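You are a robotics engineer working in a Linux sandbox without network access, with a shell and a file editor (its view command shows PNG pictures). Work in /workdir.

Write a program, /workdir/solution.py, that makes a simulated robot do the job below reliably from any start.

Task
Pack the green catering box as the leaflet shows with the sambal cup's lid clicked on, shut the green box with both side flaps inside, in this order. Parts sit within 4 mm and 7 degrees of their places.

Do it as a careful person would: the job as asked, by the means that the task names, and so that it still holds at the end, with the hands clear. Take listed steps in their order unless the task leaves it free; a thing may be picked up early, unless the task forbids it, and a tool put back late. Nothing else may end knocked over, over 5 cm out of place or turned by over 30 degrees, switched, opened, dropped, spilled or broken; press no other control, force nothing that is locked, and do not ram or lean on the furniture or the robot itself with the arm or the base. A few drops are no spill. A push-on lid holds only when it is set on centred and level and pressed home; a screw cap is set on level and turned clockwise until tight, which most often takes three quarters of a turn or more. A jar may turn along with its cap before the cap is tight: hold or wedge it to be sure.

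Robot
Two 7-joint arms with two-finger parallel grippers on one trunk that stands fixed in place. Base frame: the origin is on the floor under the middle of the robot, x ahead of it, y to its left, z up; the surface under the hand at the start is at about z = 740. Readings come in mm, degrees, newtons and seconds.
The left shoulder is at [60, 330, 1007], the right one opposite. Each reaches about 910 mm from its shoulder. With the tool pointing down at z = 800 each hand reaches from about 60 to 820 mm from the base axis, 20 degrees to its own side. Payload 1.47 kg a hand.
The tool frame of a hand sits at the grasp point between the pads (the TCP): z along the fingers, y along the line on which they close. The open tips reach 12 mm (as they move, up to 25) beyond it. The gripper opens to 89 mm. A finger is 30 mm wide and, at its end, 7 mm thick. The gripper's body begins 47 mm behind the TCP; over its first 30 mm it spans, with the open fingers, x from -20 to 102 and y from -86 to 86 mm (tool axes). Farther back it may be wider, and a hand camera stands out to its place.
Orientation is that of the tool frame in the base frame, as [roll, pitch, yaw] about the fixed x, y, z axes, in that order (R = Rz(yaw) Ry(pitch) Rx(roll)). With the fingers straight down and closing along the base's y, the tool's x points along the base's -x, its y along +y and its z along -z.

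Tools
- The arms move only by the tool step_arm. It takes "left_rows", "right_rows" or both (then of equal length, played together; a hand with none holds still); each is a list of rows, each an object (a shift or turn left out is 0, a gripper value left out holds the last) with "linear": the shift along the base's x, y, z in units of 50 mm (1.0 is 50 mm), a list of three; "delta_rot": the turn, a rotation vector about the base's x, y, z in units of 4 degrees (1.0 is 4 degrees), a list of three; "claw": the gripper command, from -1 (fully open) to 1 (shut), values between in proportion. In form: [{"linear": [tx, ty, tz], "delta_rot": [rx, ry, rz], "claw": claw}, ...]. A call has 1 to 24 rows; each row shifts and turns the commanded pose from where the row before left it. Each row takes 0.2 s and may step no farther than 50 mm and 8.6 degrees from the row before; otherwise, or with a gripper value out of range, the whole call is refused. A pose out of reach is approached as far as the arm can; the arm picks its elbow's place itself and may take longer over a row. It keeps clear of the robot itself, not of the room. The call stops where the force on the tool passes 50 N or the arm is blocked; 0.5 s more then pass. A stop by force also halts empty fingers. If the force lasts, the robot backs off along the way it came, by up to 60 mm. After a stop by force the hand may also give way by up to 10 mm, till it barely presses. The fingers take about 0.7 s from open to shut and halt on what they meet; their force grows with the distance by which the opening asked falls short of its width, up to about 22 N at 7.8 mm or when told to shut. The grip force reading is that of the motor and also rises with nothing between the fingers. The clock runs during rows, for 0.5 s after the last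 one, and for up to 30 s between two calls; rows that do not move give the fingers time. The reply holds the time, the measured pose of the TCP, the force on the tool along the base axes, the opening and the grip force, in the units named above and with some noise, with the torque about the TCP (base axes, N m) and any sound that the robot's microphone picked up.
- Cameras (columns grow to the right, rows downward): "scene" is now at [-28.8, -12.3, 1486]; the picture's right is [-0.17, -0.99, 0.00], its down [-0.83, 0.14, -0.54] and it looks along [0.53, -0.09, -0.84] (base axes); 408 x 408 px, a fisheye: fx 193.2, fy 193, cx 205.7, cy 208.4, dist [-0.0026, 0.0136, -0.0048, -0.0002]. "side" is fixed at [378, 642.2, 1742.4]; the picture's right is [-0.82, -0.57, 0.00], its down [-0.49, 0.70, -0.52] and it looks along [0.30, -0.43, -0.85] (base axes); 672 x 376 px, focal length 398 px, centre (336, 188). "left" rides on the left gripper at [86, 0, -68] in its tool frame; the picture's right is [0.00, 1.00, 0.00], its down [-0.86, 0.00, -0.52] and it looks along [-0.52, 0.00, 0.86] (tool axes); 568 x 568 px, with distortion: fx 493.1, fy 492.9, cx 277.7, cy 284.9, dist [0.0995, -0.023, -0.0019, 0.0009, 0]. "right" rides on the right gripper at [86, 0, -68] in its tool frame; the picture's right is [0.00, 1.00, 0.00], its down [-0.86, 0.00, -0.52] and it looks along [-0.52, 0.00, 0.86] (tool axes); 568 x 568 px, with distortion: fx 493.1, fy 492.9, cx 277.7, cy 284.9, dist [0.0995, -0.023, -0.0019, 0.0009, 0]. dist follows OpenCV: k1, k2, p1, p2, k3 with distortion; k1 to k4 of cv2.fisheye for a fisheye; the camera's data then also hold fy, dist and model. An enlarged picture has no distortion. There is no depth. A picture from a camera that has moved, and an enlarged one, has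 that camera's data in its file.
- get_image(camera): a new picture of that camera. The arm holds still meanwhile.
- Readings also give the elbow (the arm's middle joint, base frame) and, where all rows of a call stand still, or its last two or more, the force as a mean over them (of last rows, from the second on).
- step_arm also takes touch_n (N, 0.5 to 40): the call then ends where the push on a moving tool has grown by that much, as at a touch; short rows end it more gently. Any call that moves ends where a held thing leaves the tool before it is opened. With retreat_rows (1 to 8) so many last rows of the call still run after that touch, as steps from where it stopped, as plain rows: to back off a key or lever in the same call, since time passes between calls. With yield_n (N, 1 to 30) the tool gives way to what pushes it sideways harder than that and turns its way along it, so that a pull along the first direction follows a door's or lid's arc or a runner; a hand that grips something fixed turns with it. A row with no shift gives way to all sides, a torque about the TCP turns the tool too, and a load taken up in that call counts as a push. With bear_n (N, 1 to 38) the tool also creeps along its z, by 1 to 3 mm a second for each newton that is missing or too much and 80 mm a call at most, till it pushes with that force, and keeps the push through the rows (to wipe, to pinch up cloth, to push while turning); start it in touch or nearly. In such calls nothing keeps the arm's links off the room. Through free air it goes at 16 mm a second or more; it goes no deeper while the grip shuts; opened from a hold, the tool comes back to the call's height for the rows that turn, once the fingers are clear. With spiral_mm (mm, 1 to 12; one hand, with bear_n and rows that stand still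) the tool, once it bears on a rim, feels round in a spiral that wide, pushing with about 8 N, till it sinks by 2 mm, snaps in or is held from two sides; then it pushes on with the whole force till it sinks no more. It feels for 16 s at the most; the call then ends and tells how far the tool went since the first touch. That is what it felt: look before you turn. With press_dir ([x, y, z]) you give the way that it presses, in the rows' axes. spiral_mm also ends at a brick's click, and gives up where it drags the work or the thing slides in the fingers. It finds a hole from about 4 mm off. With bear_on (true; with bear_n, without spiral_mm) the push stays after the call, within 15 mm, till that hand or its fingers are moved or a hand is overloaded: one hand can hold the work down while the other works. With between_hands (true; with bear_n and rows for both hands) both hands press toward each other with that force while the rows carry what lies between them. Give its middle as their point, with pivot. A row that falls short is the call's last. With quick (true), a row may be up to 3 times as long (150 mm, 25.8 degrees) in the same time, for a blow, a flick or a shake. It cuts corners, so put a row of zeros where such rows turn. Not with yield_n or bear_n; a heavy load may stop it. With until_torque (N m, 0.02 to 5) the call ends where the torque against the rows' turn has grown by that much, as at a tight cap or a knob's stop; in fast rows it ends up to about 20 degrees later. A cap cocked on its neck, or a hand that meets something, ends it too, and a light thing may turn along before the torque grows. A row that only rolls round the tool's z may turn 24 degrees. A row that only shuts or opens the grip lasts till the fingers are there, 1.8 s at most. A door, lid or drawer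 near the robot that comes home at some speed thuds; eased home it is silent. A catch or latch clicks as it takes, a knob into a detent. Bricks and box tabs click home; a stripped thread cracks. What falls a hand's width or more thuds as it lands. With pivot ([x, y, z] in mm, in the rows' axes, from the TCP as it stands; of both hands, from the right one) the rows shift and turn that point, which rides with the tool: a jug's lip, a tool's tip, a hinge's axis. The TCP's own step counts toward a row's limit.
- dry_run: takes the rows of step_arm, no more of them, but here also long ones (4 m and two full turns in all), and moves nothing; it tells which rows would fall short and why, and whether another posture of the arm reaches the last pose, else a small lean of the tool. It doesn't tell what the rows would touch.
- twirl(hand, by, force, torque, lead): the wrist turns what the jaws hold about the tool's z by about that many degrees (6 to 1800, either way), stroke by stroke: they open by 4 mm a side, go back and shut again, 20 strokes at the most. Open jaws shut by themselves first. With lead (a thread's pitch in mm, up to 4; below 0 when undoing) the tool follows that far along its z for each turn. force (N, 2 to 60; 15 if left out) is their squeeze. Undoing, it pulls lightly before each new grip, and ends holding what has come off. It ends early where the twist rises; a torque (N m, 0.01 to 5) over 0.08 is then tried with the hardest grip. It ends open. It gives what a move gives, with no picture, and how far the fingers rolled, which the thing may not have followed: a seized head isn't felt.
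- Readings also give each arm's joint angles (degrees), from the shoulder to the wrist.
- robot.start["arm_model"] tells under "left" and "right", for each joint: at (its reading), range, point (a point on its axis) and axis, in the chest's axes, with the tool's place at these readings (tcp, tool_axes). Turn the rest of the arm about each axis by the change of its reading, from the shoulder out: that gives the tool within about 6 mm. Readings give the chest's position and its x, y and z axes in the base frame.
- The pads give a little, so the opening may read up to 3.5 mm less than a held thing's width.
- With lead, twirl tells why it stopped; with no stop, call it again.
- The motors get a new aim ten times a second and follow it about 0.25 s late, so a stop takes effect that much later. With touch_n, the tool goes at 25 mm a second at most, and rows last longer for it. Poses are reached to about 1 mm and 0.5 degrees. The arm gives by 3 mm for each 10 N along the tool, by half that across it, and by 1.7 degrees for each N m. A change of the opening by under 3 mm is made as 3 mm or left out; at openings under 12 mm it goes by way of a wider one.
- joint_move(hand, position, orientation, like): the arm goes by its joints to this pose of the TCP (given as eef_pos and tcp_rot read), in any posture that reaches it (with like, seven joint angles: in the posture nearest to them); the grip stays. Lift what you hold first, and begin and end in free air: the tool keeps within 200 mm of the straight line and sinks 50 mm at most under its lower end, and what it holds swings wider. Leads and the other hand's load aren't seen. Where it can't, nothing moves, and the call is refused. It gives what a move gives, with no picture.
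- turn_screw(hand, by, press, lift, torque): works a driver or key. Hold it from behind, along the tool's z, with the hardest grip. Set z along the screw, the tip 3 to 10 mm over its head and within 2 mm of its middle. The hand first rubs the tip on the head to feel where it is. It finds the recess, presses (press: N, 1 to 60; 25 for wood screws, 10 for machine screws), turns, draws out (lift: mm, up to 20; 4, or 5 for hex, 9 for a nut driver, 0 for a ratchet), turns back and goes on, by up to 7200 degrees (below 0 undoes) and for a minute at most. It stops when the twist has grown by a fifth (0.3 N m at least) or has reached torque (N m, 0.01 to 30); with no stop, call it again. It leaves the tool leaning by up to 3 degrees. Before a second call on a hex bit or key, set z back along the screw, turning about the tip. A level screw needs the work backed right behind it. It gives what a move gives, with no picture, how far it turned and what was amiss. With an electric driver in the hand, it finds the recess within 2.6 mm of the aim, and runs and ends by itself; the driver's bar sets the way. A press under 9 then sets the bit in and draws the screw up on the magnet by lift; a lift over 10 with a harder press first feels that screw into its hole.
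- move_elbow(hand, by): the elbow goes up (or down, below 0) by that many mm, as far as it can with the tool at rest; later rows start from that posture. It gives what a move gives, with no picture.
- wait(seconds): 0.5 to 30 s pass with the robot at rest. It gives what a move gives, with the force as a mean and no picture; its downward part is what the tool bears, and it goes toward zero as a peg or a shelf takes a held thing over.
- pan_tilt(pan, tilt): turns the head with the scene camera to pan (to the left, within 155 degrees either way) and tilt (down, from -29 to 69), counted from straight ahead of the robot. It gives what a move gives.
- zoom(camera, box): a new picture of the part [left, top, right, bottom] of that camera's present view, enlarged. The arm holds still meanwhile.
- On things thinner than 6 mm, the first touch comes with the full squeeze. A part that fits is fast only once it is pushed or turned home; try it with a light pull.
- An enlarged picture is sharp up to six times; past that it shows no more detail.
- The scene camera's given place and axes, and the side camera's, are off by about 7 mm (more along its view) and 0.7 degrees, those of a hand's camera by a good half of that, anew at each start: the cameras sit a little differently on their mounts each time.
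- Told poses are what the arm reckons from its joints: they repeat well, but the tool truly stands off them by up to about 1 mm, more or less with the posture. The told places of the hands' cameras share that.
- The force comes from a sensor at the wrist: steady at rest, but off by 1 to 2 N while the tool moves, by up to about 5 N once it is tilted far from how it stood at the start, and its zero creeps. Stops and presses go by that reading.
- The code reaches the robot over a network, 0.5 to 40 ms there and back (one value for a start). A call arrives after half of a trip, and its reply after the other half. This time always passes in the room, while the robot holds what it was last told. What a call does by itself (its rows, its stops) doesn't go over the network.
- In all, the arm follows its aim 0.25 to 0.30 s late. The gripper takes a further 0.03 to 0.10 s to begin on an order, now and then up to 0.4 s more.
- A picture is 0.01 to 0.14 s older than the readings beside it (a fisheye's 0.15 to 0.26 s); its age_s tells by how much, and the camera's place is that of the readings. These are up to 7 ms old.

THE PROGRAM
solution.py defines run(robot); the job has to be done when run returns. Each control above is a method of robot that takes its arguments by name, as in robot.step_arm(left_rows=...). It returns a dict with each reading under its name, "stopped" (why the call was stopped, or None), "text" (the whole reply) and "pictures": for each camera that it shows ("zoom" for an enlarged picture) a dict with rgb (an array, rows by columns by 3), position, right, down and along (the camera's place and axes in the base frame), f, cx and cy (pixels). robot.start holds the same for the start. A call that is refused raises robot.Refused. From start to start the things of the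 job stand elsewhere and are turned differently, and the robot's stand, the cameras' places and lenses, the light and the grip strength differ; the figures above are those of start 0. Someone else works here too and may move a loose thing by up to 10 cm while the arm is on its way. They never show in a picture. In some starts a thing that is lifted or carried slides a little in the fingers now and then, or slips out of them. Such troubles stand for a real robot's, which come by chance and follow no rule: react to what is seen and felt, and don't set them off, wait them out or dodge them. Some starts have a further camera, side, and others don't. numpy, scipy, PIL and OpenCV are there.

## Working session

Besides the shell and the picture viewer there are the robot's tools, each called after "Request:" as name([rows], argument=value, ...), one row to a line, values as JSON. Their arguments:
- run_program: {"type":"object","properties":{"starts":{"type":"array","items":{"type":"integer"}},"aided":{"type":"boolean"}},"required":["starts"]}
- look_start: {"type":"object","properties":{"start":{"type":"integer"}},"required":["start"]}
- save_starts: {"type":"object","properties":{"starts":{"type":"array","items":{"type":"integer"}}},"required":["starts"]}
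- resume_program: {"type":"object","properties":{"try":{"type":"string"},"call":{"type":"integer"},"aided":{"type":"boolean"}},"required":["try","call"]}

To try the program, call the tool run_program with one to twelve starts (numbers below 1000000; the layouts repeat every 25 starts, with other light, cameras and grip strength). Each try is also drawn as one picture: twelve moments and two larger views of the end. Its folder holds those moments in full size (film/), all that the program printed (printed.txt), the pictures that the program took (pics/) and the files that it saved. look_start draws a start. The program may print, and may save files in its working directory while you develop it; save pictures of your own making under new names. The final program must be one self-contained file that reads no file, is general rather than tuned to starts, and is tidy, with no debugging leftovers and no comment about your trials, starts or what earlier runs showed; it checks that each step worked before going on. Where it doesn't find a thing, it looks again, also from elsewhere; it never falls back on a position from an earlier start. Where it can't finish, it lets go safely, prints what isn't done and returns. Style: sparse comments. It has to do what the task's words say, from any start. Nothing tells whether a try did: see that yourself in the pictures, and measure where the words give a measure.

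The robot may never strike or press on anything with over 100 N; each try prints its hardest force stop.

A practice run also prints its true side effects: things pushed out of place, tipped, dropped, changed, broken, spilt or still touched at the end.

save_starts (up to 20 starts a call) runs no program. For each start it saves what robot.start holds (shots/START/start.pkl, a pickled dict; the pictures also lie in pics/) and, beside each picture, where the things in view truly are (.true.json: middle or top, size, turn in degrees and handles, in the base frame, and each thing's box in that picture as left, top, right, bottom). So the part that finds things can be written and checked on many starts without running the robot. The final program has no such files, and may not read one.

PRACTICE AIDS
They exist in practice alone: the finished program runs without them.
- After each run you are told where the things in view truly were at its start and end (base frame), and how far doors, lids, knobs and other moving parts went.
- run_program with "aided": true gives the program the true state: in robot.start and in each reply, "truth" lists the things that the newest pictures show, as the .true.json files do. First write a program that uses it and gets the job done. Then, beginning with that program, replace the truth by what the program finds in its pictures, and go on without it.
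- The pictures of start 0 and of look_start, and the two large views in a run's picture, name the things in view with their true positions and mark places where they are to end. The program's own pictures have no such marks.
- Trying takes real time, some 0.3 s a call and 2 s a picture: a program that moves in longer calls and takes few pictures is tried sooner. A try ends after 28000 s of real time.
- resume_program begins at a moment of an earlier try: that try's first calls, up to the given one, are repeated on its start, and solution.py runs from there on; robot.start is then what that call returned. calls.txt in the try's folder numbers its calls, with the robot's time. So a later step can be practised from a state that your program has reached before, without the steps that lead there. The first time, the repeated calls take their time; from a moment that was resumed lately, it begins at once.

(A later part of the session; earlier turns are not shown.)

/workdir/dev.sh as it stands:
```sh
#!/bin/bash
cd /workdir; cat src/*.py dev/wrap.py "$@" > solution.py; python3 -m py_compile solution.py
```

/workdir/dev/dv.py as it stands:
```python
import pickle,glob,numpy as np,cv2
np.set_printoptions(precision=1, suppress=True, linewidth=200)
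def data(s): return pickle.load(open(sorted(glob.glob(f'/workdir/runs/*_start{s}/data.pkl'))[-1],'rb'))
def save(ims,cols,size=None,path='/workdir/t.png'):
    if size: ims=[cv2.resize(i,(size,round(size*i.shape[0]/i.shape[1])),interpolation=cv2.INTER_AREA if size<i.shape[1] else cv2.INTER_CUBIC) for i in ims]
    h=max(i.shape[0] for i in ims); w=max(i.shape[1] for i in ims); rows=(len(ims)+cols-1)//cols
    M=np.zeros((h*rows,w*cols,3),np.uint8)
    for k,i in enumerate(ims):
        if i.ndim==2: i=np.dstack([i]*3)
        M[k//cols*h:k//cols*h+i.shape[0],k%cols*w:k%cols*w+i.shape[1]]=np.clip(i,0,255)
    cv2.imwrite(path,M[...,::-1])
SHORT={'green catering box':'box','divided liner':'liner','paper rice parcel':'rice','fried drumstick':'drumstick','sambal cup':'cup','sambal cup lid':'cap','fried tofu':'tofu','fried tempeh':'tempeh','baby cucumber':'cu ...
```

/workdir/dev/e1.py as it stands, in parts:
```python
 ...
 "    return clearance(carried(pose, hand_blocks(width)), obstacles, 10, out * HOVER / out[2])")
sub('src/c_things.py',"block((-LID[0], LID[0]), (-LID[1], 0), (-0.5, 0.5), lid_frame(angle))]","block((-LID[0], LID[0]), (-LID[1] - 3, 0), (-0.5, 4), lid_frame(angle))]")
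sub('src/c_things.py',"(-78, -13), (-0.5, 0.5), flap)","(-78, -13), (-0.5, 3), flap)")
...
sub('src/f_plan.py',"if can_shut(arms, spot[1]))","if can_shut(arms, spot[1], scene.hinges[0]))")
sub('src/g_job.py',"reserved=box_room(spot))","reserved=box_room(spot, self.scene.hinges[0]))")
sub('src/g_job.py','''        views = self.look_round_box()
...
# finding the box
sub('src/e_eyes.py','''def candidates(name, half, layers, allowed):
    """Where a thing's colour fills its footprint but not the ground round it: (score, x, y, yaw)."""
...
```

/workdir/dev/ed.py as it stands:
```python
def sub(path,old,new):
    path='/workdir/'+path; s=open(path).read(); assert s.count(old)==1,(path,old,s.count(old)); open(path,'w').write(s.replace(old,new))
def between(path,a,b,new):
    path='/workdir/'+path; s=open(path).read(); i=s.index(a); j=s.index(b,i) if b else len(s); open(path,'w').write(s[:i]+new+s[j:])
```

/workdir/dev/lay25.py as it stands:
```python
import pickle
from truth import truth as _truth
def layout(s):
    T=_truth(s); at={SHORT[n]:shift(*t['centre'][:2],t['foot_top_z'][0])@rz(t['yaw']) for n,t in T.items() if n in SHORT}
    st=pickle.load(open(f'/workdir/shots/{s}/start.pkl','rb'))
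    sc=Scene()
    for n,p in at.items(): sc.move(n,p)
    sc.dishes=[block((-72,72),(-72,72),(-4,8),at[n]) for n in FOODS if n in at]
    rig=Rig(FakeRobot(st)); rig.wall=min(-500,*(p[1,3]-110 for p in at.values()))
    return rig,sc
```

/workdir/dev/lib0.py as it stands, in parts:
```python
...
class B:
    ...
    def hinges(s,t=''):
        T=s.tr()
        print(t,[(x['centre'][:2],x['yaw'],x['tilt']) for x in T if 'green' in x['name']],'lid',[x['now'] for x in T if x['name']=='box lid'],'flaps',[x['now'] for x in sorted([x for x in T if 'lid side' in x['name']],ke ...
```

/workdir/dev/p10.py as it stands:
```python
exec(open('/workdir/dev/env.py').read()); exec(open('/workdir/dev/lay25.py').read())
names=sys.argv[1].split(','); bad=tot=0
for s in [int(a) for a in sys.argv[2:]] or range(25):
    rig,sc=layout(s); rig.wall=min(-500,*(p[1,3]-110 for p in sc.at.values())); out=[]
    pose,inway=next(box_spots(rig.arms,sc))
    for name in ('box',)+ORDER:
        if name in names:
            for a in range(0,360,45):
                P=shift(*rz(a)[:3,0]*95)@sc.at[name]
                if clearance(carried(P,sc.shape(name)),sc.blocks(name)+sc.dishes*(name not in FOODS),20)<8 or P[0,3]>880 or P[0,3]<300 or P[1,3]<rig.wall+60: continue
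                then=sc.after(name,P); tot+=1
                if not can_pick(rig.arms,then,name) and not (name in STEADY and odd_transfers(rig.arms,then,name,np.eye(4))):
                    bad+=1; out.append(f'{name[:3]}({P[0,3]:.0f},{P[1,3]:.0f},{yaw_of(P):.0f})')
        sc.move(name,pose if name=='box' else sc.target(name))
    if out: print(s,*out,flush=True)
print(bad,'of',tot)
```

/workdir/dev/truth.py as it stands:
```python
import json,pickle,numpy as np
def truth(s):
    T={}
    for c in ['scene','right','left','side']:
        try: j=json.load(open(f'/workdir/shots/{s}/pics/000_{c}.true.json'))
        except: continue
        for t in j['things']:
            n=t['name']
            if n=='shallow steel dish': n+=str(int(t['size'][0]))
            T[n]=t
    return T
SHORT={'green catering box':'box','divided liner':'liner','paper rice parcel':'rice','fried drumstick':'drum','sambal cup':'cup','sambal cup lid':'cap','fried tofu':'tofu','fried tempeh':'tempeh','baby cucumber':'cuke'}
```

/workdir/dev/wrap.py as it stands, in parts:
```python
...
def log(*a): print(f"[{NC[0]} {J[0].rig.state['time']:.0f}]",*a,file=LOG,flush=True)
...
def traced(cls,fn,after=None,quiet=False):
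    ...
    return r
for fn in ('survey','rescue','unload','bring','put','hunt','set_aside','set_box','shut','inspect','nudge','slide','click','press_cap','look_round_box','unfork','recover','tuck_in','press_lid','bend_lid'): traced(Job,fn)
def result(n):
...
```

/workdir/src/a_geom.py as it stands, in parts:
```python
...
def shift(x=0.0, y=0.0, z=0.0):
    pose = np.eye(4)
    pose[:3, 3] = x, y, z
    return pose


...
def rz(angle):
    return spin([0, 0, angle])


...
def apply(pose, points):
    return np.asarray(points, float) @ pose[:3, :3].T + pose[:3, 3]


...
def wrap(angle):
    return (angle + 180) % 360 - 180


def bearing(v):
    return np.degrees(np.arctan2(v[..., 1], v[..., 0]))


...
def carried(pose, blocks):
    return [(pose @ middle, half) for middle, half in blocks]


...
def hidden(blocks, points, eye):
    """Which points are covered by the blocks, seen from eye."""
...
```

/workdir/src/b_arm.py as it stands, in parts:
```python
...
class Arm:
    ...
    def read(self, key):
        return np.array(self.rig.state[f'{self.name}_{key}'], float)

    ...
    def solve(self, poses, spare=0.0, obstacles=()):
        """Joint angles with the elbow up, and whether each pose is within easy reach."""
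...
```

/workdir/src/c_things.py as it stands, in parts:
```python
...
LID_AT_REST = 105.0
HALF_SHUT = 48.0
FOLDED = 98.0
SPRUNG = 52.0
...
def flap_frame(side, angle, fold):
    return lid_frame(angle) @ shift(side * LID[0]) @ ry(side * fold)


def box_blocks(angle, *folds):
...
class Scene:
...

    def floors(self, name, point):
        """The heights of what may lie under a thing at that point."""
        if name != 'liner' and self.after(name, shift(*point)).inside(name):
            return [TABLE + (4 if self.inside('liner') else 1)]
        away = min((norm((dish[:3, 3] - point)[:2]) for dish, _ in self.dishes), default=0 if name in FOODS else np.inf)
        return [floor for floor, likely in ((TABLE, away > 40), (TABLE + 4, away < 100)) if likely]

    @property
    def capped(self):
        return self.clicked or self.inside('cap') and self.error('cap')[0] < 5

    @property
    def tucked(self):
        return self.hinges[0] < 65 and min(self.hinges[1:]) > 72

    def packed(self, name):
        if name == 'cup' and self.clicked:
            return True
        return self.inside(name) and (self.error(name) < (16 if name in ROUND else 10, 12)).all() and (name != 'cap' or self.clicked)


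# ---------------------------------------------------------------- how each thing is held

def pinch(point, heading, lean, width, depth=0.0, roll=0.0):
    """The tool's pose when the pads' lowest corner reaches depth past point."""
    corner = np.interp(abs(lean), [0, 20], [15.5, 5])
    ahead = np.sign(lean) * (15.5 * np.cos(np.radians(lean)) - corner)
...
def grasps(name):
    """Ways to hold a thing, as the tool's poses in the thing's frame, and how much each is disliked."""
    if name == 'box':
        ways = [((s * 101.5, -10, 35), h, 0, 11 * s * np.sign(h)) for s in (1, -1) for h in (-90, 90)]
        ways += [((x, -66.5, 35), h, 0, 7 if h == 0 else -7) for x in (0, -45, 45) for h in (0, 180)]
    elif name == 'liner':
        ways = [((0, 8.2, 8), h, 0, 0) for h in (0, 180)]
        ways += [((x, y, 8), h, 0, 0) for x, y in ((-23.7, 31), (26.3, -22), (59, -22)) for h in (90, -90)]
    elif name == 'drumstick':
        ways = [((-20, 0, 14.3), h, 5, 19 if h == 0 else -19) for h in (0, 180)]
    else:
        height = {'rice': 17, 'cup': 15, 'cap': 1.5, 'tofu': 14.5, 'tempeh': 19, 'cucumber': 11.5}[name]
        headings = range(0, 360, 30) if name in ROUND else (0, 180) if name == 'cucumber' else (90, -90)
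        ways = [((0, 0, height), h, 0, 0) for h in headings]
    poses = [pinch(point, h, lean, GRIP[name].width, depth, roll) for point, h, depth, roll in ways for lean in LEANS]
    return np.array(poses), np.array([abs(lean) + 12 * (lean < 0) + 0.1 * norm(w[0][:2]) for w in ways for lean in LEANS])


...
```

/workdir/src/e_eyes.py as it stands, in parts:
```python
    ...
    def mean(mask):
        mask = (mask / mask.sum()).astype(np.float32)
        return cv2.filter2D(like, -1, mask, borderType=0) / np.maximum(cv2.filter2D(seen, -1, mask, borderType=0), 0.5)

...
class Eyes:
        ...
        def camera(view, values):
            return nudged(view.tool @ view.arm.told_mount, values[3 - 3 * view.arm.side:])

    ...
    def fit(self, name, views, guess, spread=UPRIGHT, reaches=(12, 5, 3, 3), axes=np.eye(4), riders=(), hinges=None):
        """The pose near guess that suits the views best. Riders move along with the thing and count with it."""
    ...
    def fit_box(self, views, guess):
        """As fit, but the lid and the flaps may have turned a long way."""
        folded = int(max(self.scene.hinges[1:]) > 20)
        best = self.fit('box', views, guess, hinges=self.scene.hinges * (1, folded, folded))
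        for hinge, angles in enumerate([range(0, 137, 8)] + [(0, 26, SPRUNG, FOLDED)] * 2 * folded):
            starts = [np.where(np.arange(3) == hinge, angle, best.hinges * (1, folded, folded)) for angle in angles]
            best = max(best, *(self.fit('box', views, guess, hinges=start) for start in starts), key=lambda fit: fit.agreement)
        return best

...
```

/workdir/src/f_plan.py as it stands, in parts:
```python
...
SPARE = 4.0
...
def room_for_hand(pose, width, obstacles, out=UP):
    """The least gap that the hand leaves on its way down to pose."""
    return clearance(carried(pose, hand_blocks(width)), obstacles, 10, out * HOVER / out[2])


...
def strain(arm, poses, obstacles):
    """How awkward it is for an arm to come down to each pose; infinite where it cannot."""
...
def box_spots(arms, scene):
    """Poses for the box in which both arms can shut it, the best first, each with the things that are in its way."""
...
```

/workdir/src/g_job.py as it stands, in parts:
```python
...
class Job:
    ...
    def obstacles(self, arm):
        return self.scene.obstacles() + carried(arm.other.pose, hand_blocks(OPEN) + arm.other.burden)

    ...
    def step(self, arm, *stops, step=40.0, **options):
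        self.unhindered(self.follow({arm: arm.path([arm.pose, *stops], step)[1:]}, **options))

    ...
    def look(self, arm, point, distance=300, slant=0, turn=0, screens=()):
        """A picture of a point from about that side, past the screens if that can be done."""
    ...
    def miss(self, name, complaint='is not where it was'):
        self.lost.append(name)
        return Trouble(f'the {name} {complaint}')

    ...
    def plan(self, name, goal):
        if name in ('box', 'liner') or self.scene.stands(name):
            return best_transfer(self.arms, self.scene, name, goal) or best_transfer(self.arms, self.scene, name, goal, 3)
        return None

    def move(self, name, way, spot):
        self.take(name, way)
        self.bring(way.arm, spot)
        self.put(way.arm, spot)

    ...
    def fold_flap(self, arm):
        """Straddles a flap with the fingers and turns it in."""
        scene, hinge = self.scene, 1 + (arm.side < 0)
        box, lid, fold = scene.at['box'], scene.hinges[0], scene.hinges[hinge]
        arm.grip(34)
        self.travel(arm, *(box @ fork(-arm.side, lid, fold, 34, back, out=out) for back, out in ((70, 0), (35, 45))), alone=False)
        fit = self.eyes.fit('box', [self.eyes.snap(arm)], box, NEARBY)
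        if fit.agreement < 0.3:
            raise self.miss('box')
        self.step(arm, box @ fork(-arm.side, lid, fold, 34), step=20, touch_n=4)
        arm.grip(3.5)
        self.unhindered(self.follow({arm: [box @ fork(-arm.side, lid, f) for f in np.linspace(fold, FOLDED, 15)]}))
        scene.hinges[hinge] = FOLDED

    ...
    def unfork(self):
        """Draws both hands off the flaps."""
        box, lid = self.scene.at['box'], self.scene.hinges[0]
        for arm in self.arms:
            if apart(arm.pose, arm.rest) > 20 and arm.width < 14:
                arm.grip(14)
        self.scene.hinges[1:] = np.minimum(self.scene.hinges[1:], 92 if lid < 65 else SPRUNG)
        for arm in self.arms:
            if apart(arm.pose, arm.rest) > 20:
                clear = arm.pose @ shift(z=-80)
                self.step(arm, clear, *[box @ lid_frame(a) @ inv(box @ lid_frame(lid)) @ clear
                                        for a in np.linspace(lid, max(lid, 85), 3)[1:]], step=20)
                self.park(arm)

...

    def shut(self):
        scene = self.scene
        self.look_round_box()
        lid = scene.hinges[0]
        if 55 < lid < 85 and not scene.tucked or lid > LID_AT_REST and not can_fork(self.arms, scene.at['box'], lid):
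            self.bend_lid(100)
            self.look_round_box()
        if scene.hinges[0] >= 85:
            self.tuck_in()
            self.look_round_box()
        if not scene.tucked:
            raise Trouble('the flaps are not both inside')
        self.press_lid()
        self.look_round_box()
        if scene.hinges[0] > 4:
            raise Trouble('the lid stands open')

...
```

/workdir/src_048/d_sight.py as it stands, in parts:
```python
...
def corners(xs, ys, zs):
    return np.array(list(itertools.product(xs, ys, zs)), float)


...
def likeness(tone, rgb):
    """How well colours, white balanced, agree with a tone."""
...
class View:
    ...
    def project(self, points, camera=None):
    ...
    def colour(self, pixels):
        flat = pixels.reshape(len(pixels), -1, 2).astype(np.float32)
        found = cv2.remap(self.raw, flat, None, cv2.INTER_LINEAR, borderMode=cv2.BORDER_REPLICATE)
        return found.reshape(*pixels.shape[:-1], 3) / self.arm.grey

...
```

```bash
cd /workdir; grep -n -A12 "^def hidden" src/a_geom.py; python3 - <<'EOF'
exec(open('dev/ed.py').read())
sub('src/c_things.py',"""    @property
    def tucked(self):
        return self.hinges[0] < 65 and min(self.hinges[1:]) > 72

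""","")
sub('src/c_things.py',"""        ways = [((0, 8.2, 8), h, 0, 0) for h in (0, 180)]
""","""        ways = [((x, y, 8), h, 0, 0) for x, y in ((0, 8.2), (42, 8.2), (-55, -23.6)) for h in (0, 180)]
""")
between('src/e_eyes.py',"        folded = int(max(self.scene.hinges[1:]) > 20)","        return best\n","""        folds = self.scene.hinges * (1, *[max(self.scene.hinges[1:]) > 20] * 2)
        best = self.fit('box', views, guess, hinges=folds)
        for hinge, angles in enumerate([range(0, 137, 8), (0, 26, SPRUNG), (0, 26, SPRUNG)]):
            if hinge == 0 or folds[1:].any() and best.hinges[0] > ALMOST_IN:
                starts = [np.where(np.arange(3) == hinge, angle, best.hinges if hinge else folds) for angle in angles]
                best = max(best, *(self.fit('box', views, guess, hinges=start) for start in starts), key=lambda fit: fit.agreement)
""")
sub('src/c_things.py',"HALF_SHUT = 48.0\n","ALMOST_IN = 65.0\nHALF_SHUT = 48.0\n")
sub('src/g_job.py',"92 if lid < 65 else SPRUNG","92 if lid < ALMOST_IN else SPRUNG")
sub('src/g_job.py',"""        if fit.agreement < 0.3:
            raise self.miss('box')
        self.step(arm, box @ fork""","""        if fit.shown > 0.15 and fit.agreement < 0.3:
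            raise self.miss('box')
        self.step(arm, box @ fork""")
sub('src/g_job.py',"""    def shut(self):
""","""    def tucked(self):
        \"\"\"Whether the lid is well down, and a look past each end of the box shows no flap outside.\"\"\"
        box, lid = self.scene.at['box'], self.scene.hinges[0]
        for arm in self.arms if lid < ALMOST_IN else ():
            spots = apply(box @ flap_frame(-arm.side, lid, SPRUNG), corners((-20 * arm.side, -32 * arm.side), (-25, -45, -65), (0,)))
            view = self.look(arm, spots.mean(0))
            eye = view.camera[:3, 3]
            clear = ~hidden(carried(box, box_blocks(lid, FOLDED, FOLDED)), 2 * spots - eye, eye)
            if (likeness('box', view.colour(view.project(spots)))[clear] > 0.5).sum() > 2:
                return False
        return lid < ALMOST_IN

    def shut(self):
""")
sub('src/g_job.py',"and not scene.tucked or lid","and not self.tucked() or lid")
sub('src/g_job.py',"        if not scene.tucked:\n","        if not self.tucked():\n")
sub('dev/wrap.py',"for fn in ('survey',","traced(Job,'tucked',lambda s,r:log('  tucked',r))\nfor fn in ('survey',")
EOF
grep -n -A10 "def fit_box" src/e_eyes.py; export OMP_NUM_THREADS=1 OPENBLAS_NUM_THREADS=1; timeout 300 python3 dev/p10.py liner 4 18; cat dev/res.py; grep -n "] shut\|] unfork\|] tuck_in" runs/056_start{41,57}/log.txt | head; ls runs/056_start57 | head -30
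```

```text
139:def hidden(blocks, points, eye):
140-    """Which points are covered by the blocks, seen from eye."""
141-    if not blocks:
142-        return np.zeros(len(points), bool)
143-    middles, half = stacked(blocks)
144-    local = (np.vstack([eye, points]) - middles[:, None, :3, 3]) @ middles[:, :3, :3]
145-    start, half = local[:, :1], half[:, None]
146-    ray = local[:, 1:] - start + 1e-9
147-    a, b = (-half - start) / ray, (half - start) / ray
148-    enter, leave = np.minimum(a, b).max(-1), np.maximum(a, b).min(-1)
149-    return ((enter < leave) & (leave > 0) & (enter < 1 - 3 / norm(points - eye))).any(0)
150-
151-
154:    def fit_box(self, views, guess):
155-        """As fit, but the lid and the flaps may have turned a long way."""
156-        folds = self.scene.hinges * (1, *[max(self.scene.hinges[1:]) > 20] * 2)
157-        best = self.fit('box', views, guess, hinges=folds)
158-        for hinge, angles in enumerate([range(0, 137, 8), (0, 26, SPRUNG), (0, 26, SPRUNG)]):
159-            if hinge == 0 or folds[1:].any() and best.hinges[0] > ALMOST_IN:
160-                starts = [np.where(np.arange(3) == hinge, angle, best.hinges if hinge else folds) for angle in angles]
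161-                best = max(best, *(self.fit('box', views, guess, hinges=start) for start in starts), key=lambda fit: fit.agreement)
162-        return best
163-
164-    def search(self, name, views, rests=(np.eye(4),), floor=TABLE, allowed=True):
4 lin(876,60,105)
18 lin(850,-47,169)
2 of 7


class Proxy:
    def __init__(s,robot,start): s.robot,s.start=robot,start
    def __getattr__(s,k): return getattr(s.robot,k)
def resumed(robot,path):
    global START
    st=pickle.load(open(path,'rb')); START=st['start']; job=Job(Proxy(robot,START))
    job.rig.wall=st.get('wall',-500); job.scene.at.update(st['at']); job.scene.trodden[:]=st.get('trodden',[]); job.scene.clicked=st.get('clicked'); job.scene.dishes=st.get('dishes',[]); job.scene.hinges[:]=st.get('hinges',(107,0,0))
    for a,(m,t,g) in zip(job.arms,st['mounts']): a.mount,a.told_mount,a.grey=m,t,g
    job.rig.call('wait',seconds=0.5)
    return job
def run(robot):
    job=resumed(robot,RESUME); t=_time.process_time()
    try: experiment(job)
    except Exception: log(traceback.format_exc()); print(traceback.format_exc()[-300:])
    pickle.dump(dict(shots=SHOTS,start=START),open('shots.pkl','wb'))
    print(f"t={J[0].rig.state['time']:.0f} cpu={_time.process_time()-t:.0f}")
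def state(tag):
    r=J[0].rig.call('get_image',camera='scene')
    print(tag,joints(),*[a.read('contact_force') for a in J[0].arms],*[a.width for a in J[0].arms],*[f"{t['name']}:{t.get('now')}" for t in r.get('truth',[]) if 'now' in t])
runs/056_start41/log.txt:460:[731 1049] shut
runs/056_start41/log.txt:481:[745 1074] tuck_in
runs/056_start41/log.txt:484:[749 1086] unfork
runs/056_start41/log.txt:542:[760 1112] shut
runs/056_start41/log.txt:563:[774 1135] tuck_in
runs/056_start41/log.txt:566:[778 1147] unfork
runs/056_start41/log.txt:623:[789 1173] shut
runs/056_start41/log.txt:644:[803 1197] tuck_in
runs/056_start41/log.txt:647:[807 1208] unfork
runs/056_start41/log.txt:704:[818 1235] shut
calls.txt
film
film.png
log.txt
pics
printed.txt
shots.pkl
solution.py
state_148.pkl
state_207.pkl
state_276.pkl
state_339.pkl
state_417.pkl
state_477.pkl
state_618.pkl
state_90.pkl
trace.txt
```

```bash
cd /workdir; cat > dev/p11.py <<'EOF'
exec(open('/workdir/dev/env.py').read()); exec(open('/workdir/dev/lay25.py').read())
def desc(G): return f"{round(bearing(G[:3,1])+90)%360}/{np.degrees(np.arcsin(G[2,0])):.0f}"
rig,sc=layout(18); pose,_=next(box_spots(rig.arms,sc)); sc.move('box',pose); sc.move('liner',shift(853,-56,740)@rz(171))
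G=grasps('liner')[0]; P=sc.at['liner']@G; ob=sc.obstacles('liner')
for arm in rig.arms:
    q,ok=arm.solve(P,SPARE,ob); q2,ok2=arm.solve(P,SPARE); q3,ok3=arm.solve(P,-3); s=strain(arm,P,ob)
    for k in np.nonzero(ok3)[0]: print(arm.name,G[k,:2,3].round(),desc(G[k]),P[k,:3,3].round(),q[k].round(),ok[k],ok2[k],s[k].round(),round(room_for_hand(P[k],18,ob),1))
EOF
export OMP_NUM_THREADS=1 OPENBLAS_NUM_THREADS=1; timeout 300 python3 dev/p11.py
```

```text
left [50.  8.] 180/38 [802. -56. 777.] [ 29.  75.   0.  43. -27.  28.  40.] False True inf 7.8
right [8. 8.] 180/38 [844. -63. 777.] [ 22.  74.   0.  43. -35.  33.  55.] False True inf 7.8
right [44.  8.] 180/26 [808. -57. 777.] [ 23.  70.   0.  47. -20.  43.  44.] True True 8.0 7.7
right [47.  8.] 180/32 [805. -57. 777.] [ 23.  65.   0.  58. -31.  33.  54.] False True inf 7.8
right [50.  8.] 180/38 [802. -56. 777.] [ 22.  63.   0.  64. -45.  27.  68.] False True inf 7.8
```

```bash
cd /workdir; python3 - <<'EOF'
exec(open('dev/ed.py').read())
sub('src/c_things.py',"((0, 8.2), (42, 8.2), (-55, -23.6))","((0, 8.2), (-55, -23.6), (62, 58.8), (-60, 58.8))")
EOF
export OMP_NUM_THREADS=1 OPENBLAS_NUM_THREADS=1; timeout 300 python3 dev/p11.py; timeout 300 python3 dev/p10.py liner 4 18; (timeout 500 python3 dev/p3.py 0 1 2 3 4 5 6 7 8 9 10 11 12 > /tmp/a.txt & timeout 500 python3 dev/p3.py 13 14 15 16 17 18 19 20 21 22 23 24 > /tmp/b.txt; wait); cat /tmp/a.txt /tmp/b.txt | sed -E 's/ dru:.*(NONE)/ ... \1/; s/ dru:.*//'
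```

```text
left [70. 59.] 180/38 [ 775. -103.  777.] [ 33.  76.   0.  42. -30.  31.  46.] False True inf 7.8
right [8. 8.] 180/38 [844. -63. 777.] [ 22.  74.   0.  43. -35.  33.  55.] False True inf 7.8
right [61. 59.] 0/-12 [ 783. -105.  775.] [  19.   69.    0.   44.   -7.   57. -149.] True True 29.0 7.5
right [61. 59.] 0/-20 [ 784. -105.  776.] [  19.   61.    0.   62.  -14.   41. -142.] True True 14.0 7.6
right [61. 59.] 180/12 [ 783. -105.  775.] [19. 69.  0. 44. -7. 57. 31.] True True 14.0 7.5
right [61. 59.] 180/20 [ 784. -105.  776.] [ 19.  61.   0.  62. -14.  41.  38.] True True 0.0 7.6
right [64. 59.] 180/26 [ 781. -104.  777.] [ 19.  57.   0.  71. -24.  31.  46.] True True 0.0 7.7
right [67. 59.] 180/32 [ 778. -104.  777.] [ 19.  55.   0.  77. -37.  24.  59.] True True 6.0 7.8
right [70. 59.] 180/38 [ 775. -103.  777.] [ 18.  53.   0.  80. -55.  20.  76.] True True 12.0 7.8
0 of 7
0 box [402   0] -90 n1 h0  box:l0/0 lin:l0/0
1 box [466  35] -90 n1 h0  box:l270/0 lin:l180/0
2 box [370   0] -90 n5 h1  box:l0/0 lin:l0/0
3 box [466   0] -75 n1 h0  box:r180/0 lin:l0/0
4 box [402   0] -90 n5 h1  box:l0/0 lin:NONE
5 box [434   0] -90 n1 h0 ['liner'] box:r270/0 lin:NONE
6 box [466   0] -90 n1 h0  box:r180/0 lin:l0/0
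7 box [434   0] -90 n1 h0  box:l0/0 lin:l180/0
8 box [434 -35] -90 n1 h0  box:r180/0 lin:l180/0
9 box [434 -35] -90 n1 h0  box:l0/0 lin:l180/0
10 box [434   0] -90 n1 h0 ['liner'] box:r270/0 lin:l180/0
11 box [466   0] -105 n2 h0  box:l0/0 lin:l0/0
12 box [466   0] -90 n1 h0  box:r180/0 lin:l0/0
13 box [434  35] -75 n1 h0 ['liner'] box:l0/0 lin:NONE
14 box [434 -35] -90 n5 h1  box:r180/0 lin:l0/0 ... NONE
15 box [434 -35] -90 n3 h0  box:r180/0 lin:l0/0
16 box [498 -35] -90 n1 h0  box:l0/0 lin:l0/0
17 box [434 -70] -105 n1 h0  box:r180/0 lin:l0/0
18 box [434   0] -90 n1 h0  box:r180/0 lin:r180/12
19 box [434  35] -90 n2 h0  box:l0/0 lin:l0/0
20 box [434 -35] -105 n1 h0  box:l0/0 lin:l180/0
21 box [466  35] -90 n1 h0  box:l0/0 lin:l180/0
22 box [498   0] -90 n4 h0 ['liner'] box:r0/0 lin:l270/-12
23 box [402   0] -90 n5 h1  box:r180/0 lin:l0/0
24 box [402   0] -90 n1 h0  box:l180/0 lin:l0/0
```

```bash
cd /workdir; ./dev.sh
```

```text
(no output)
```

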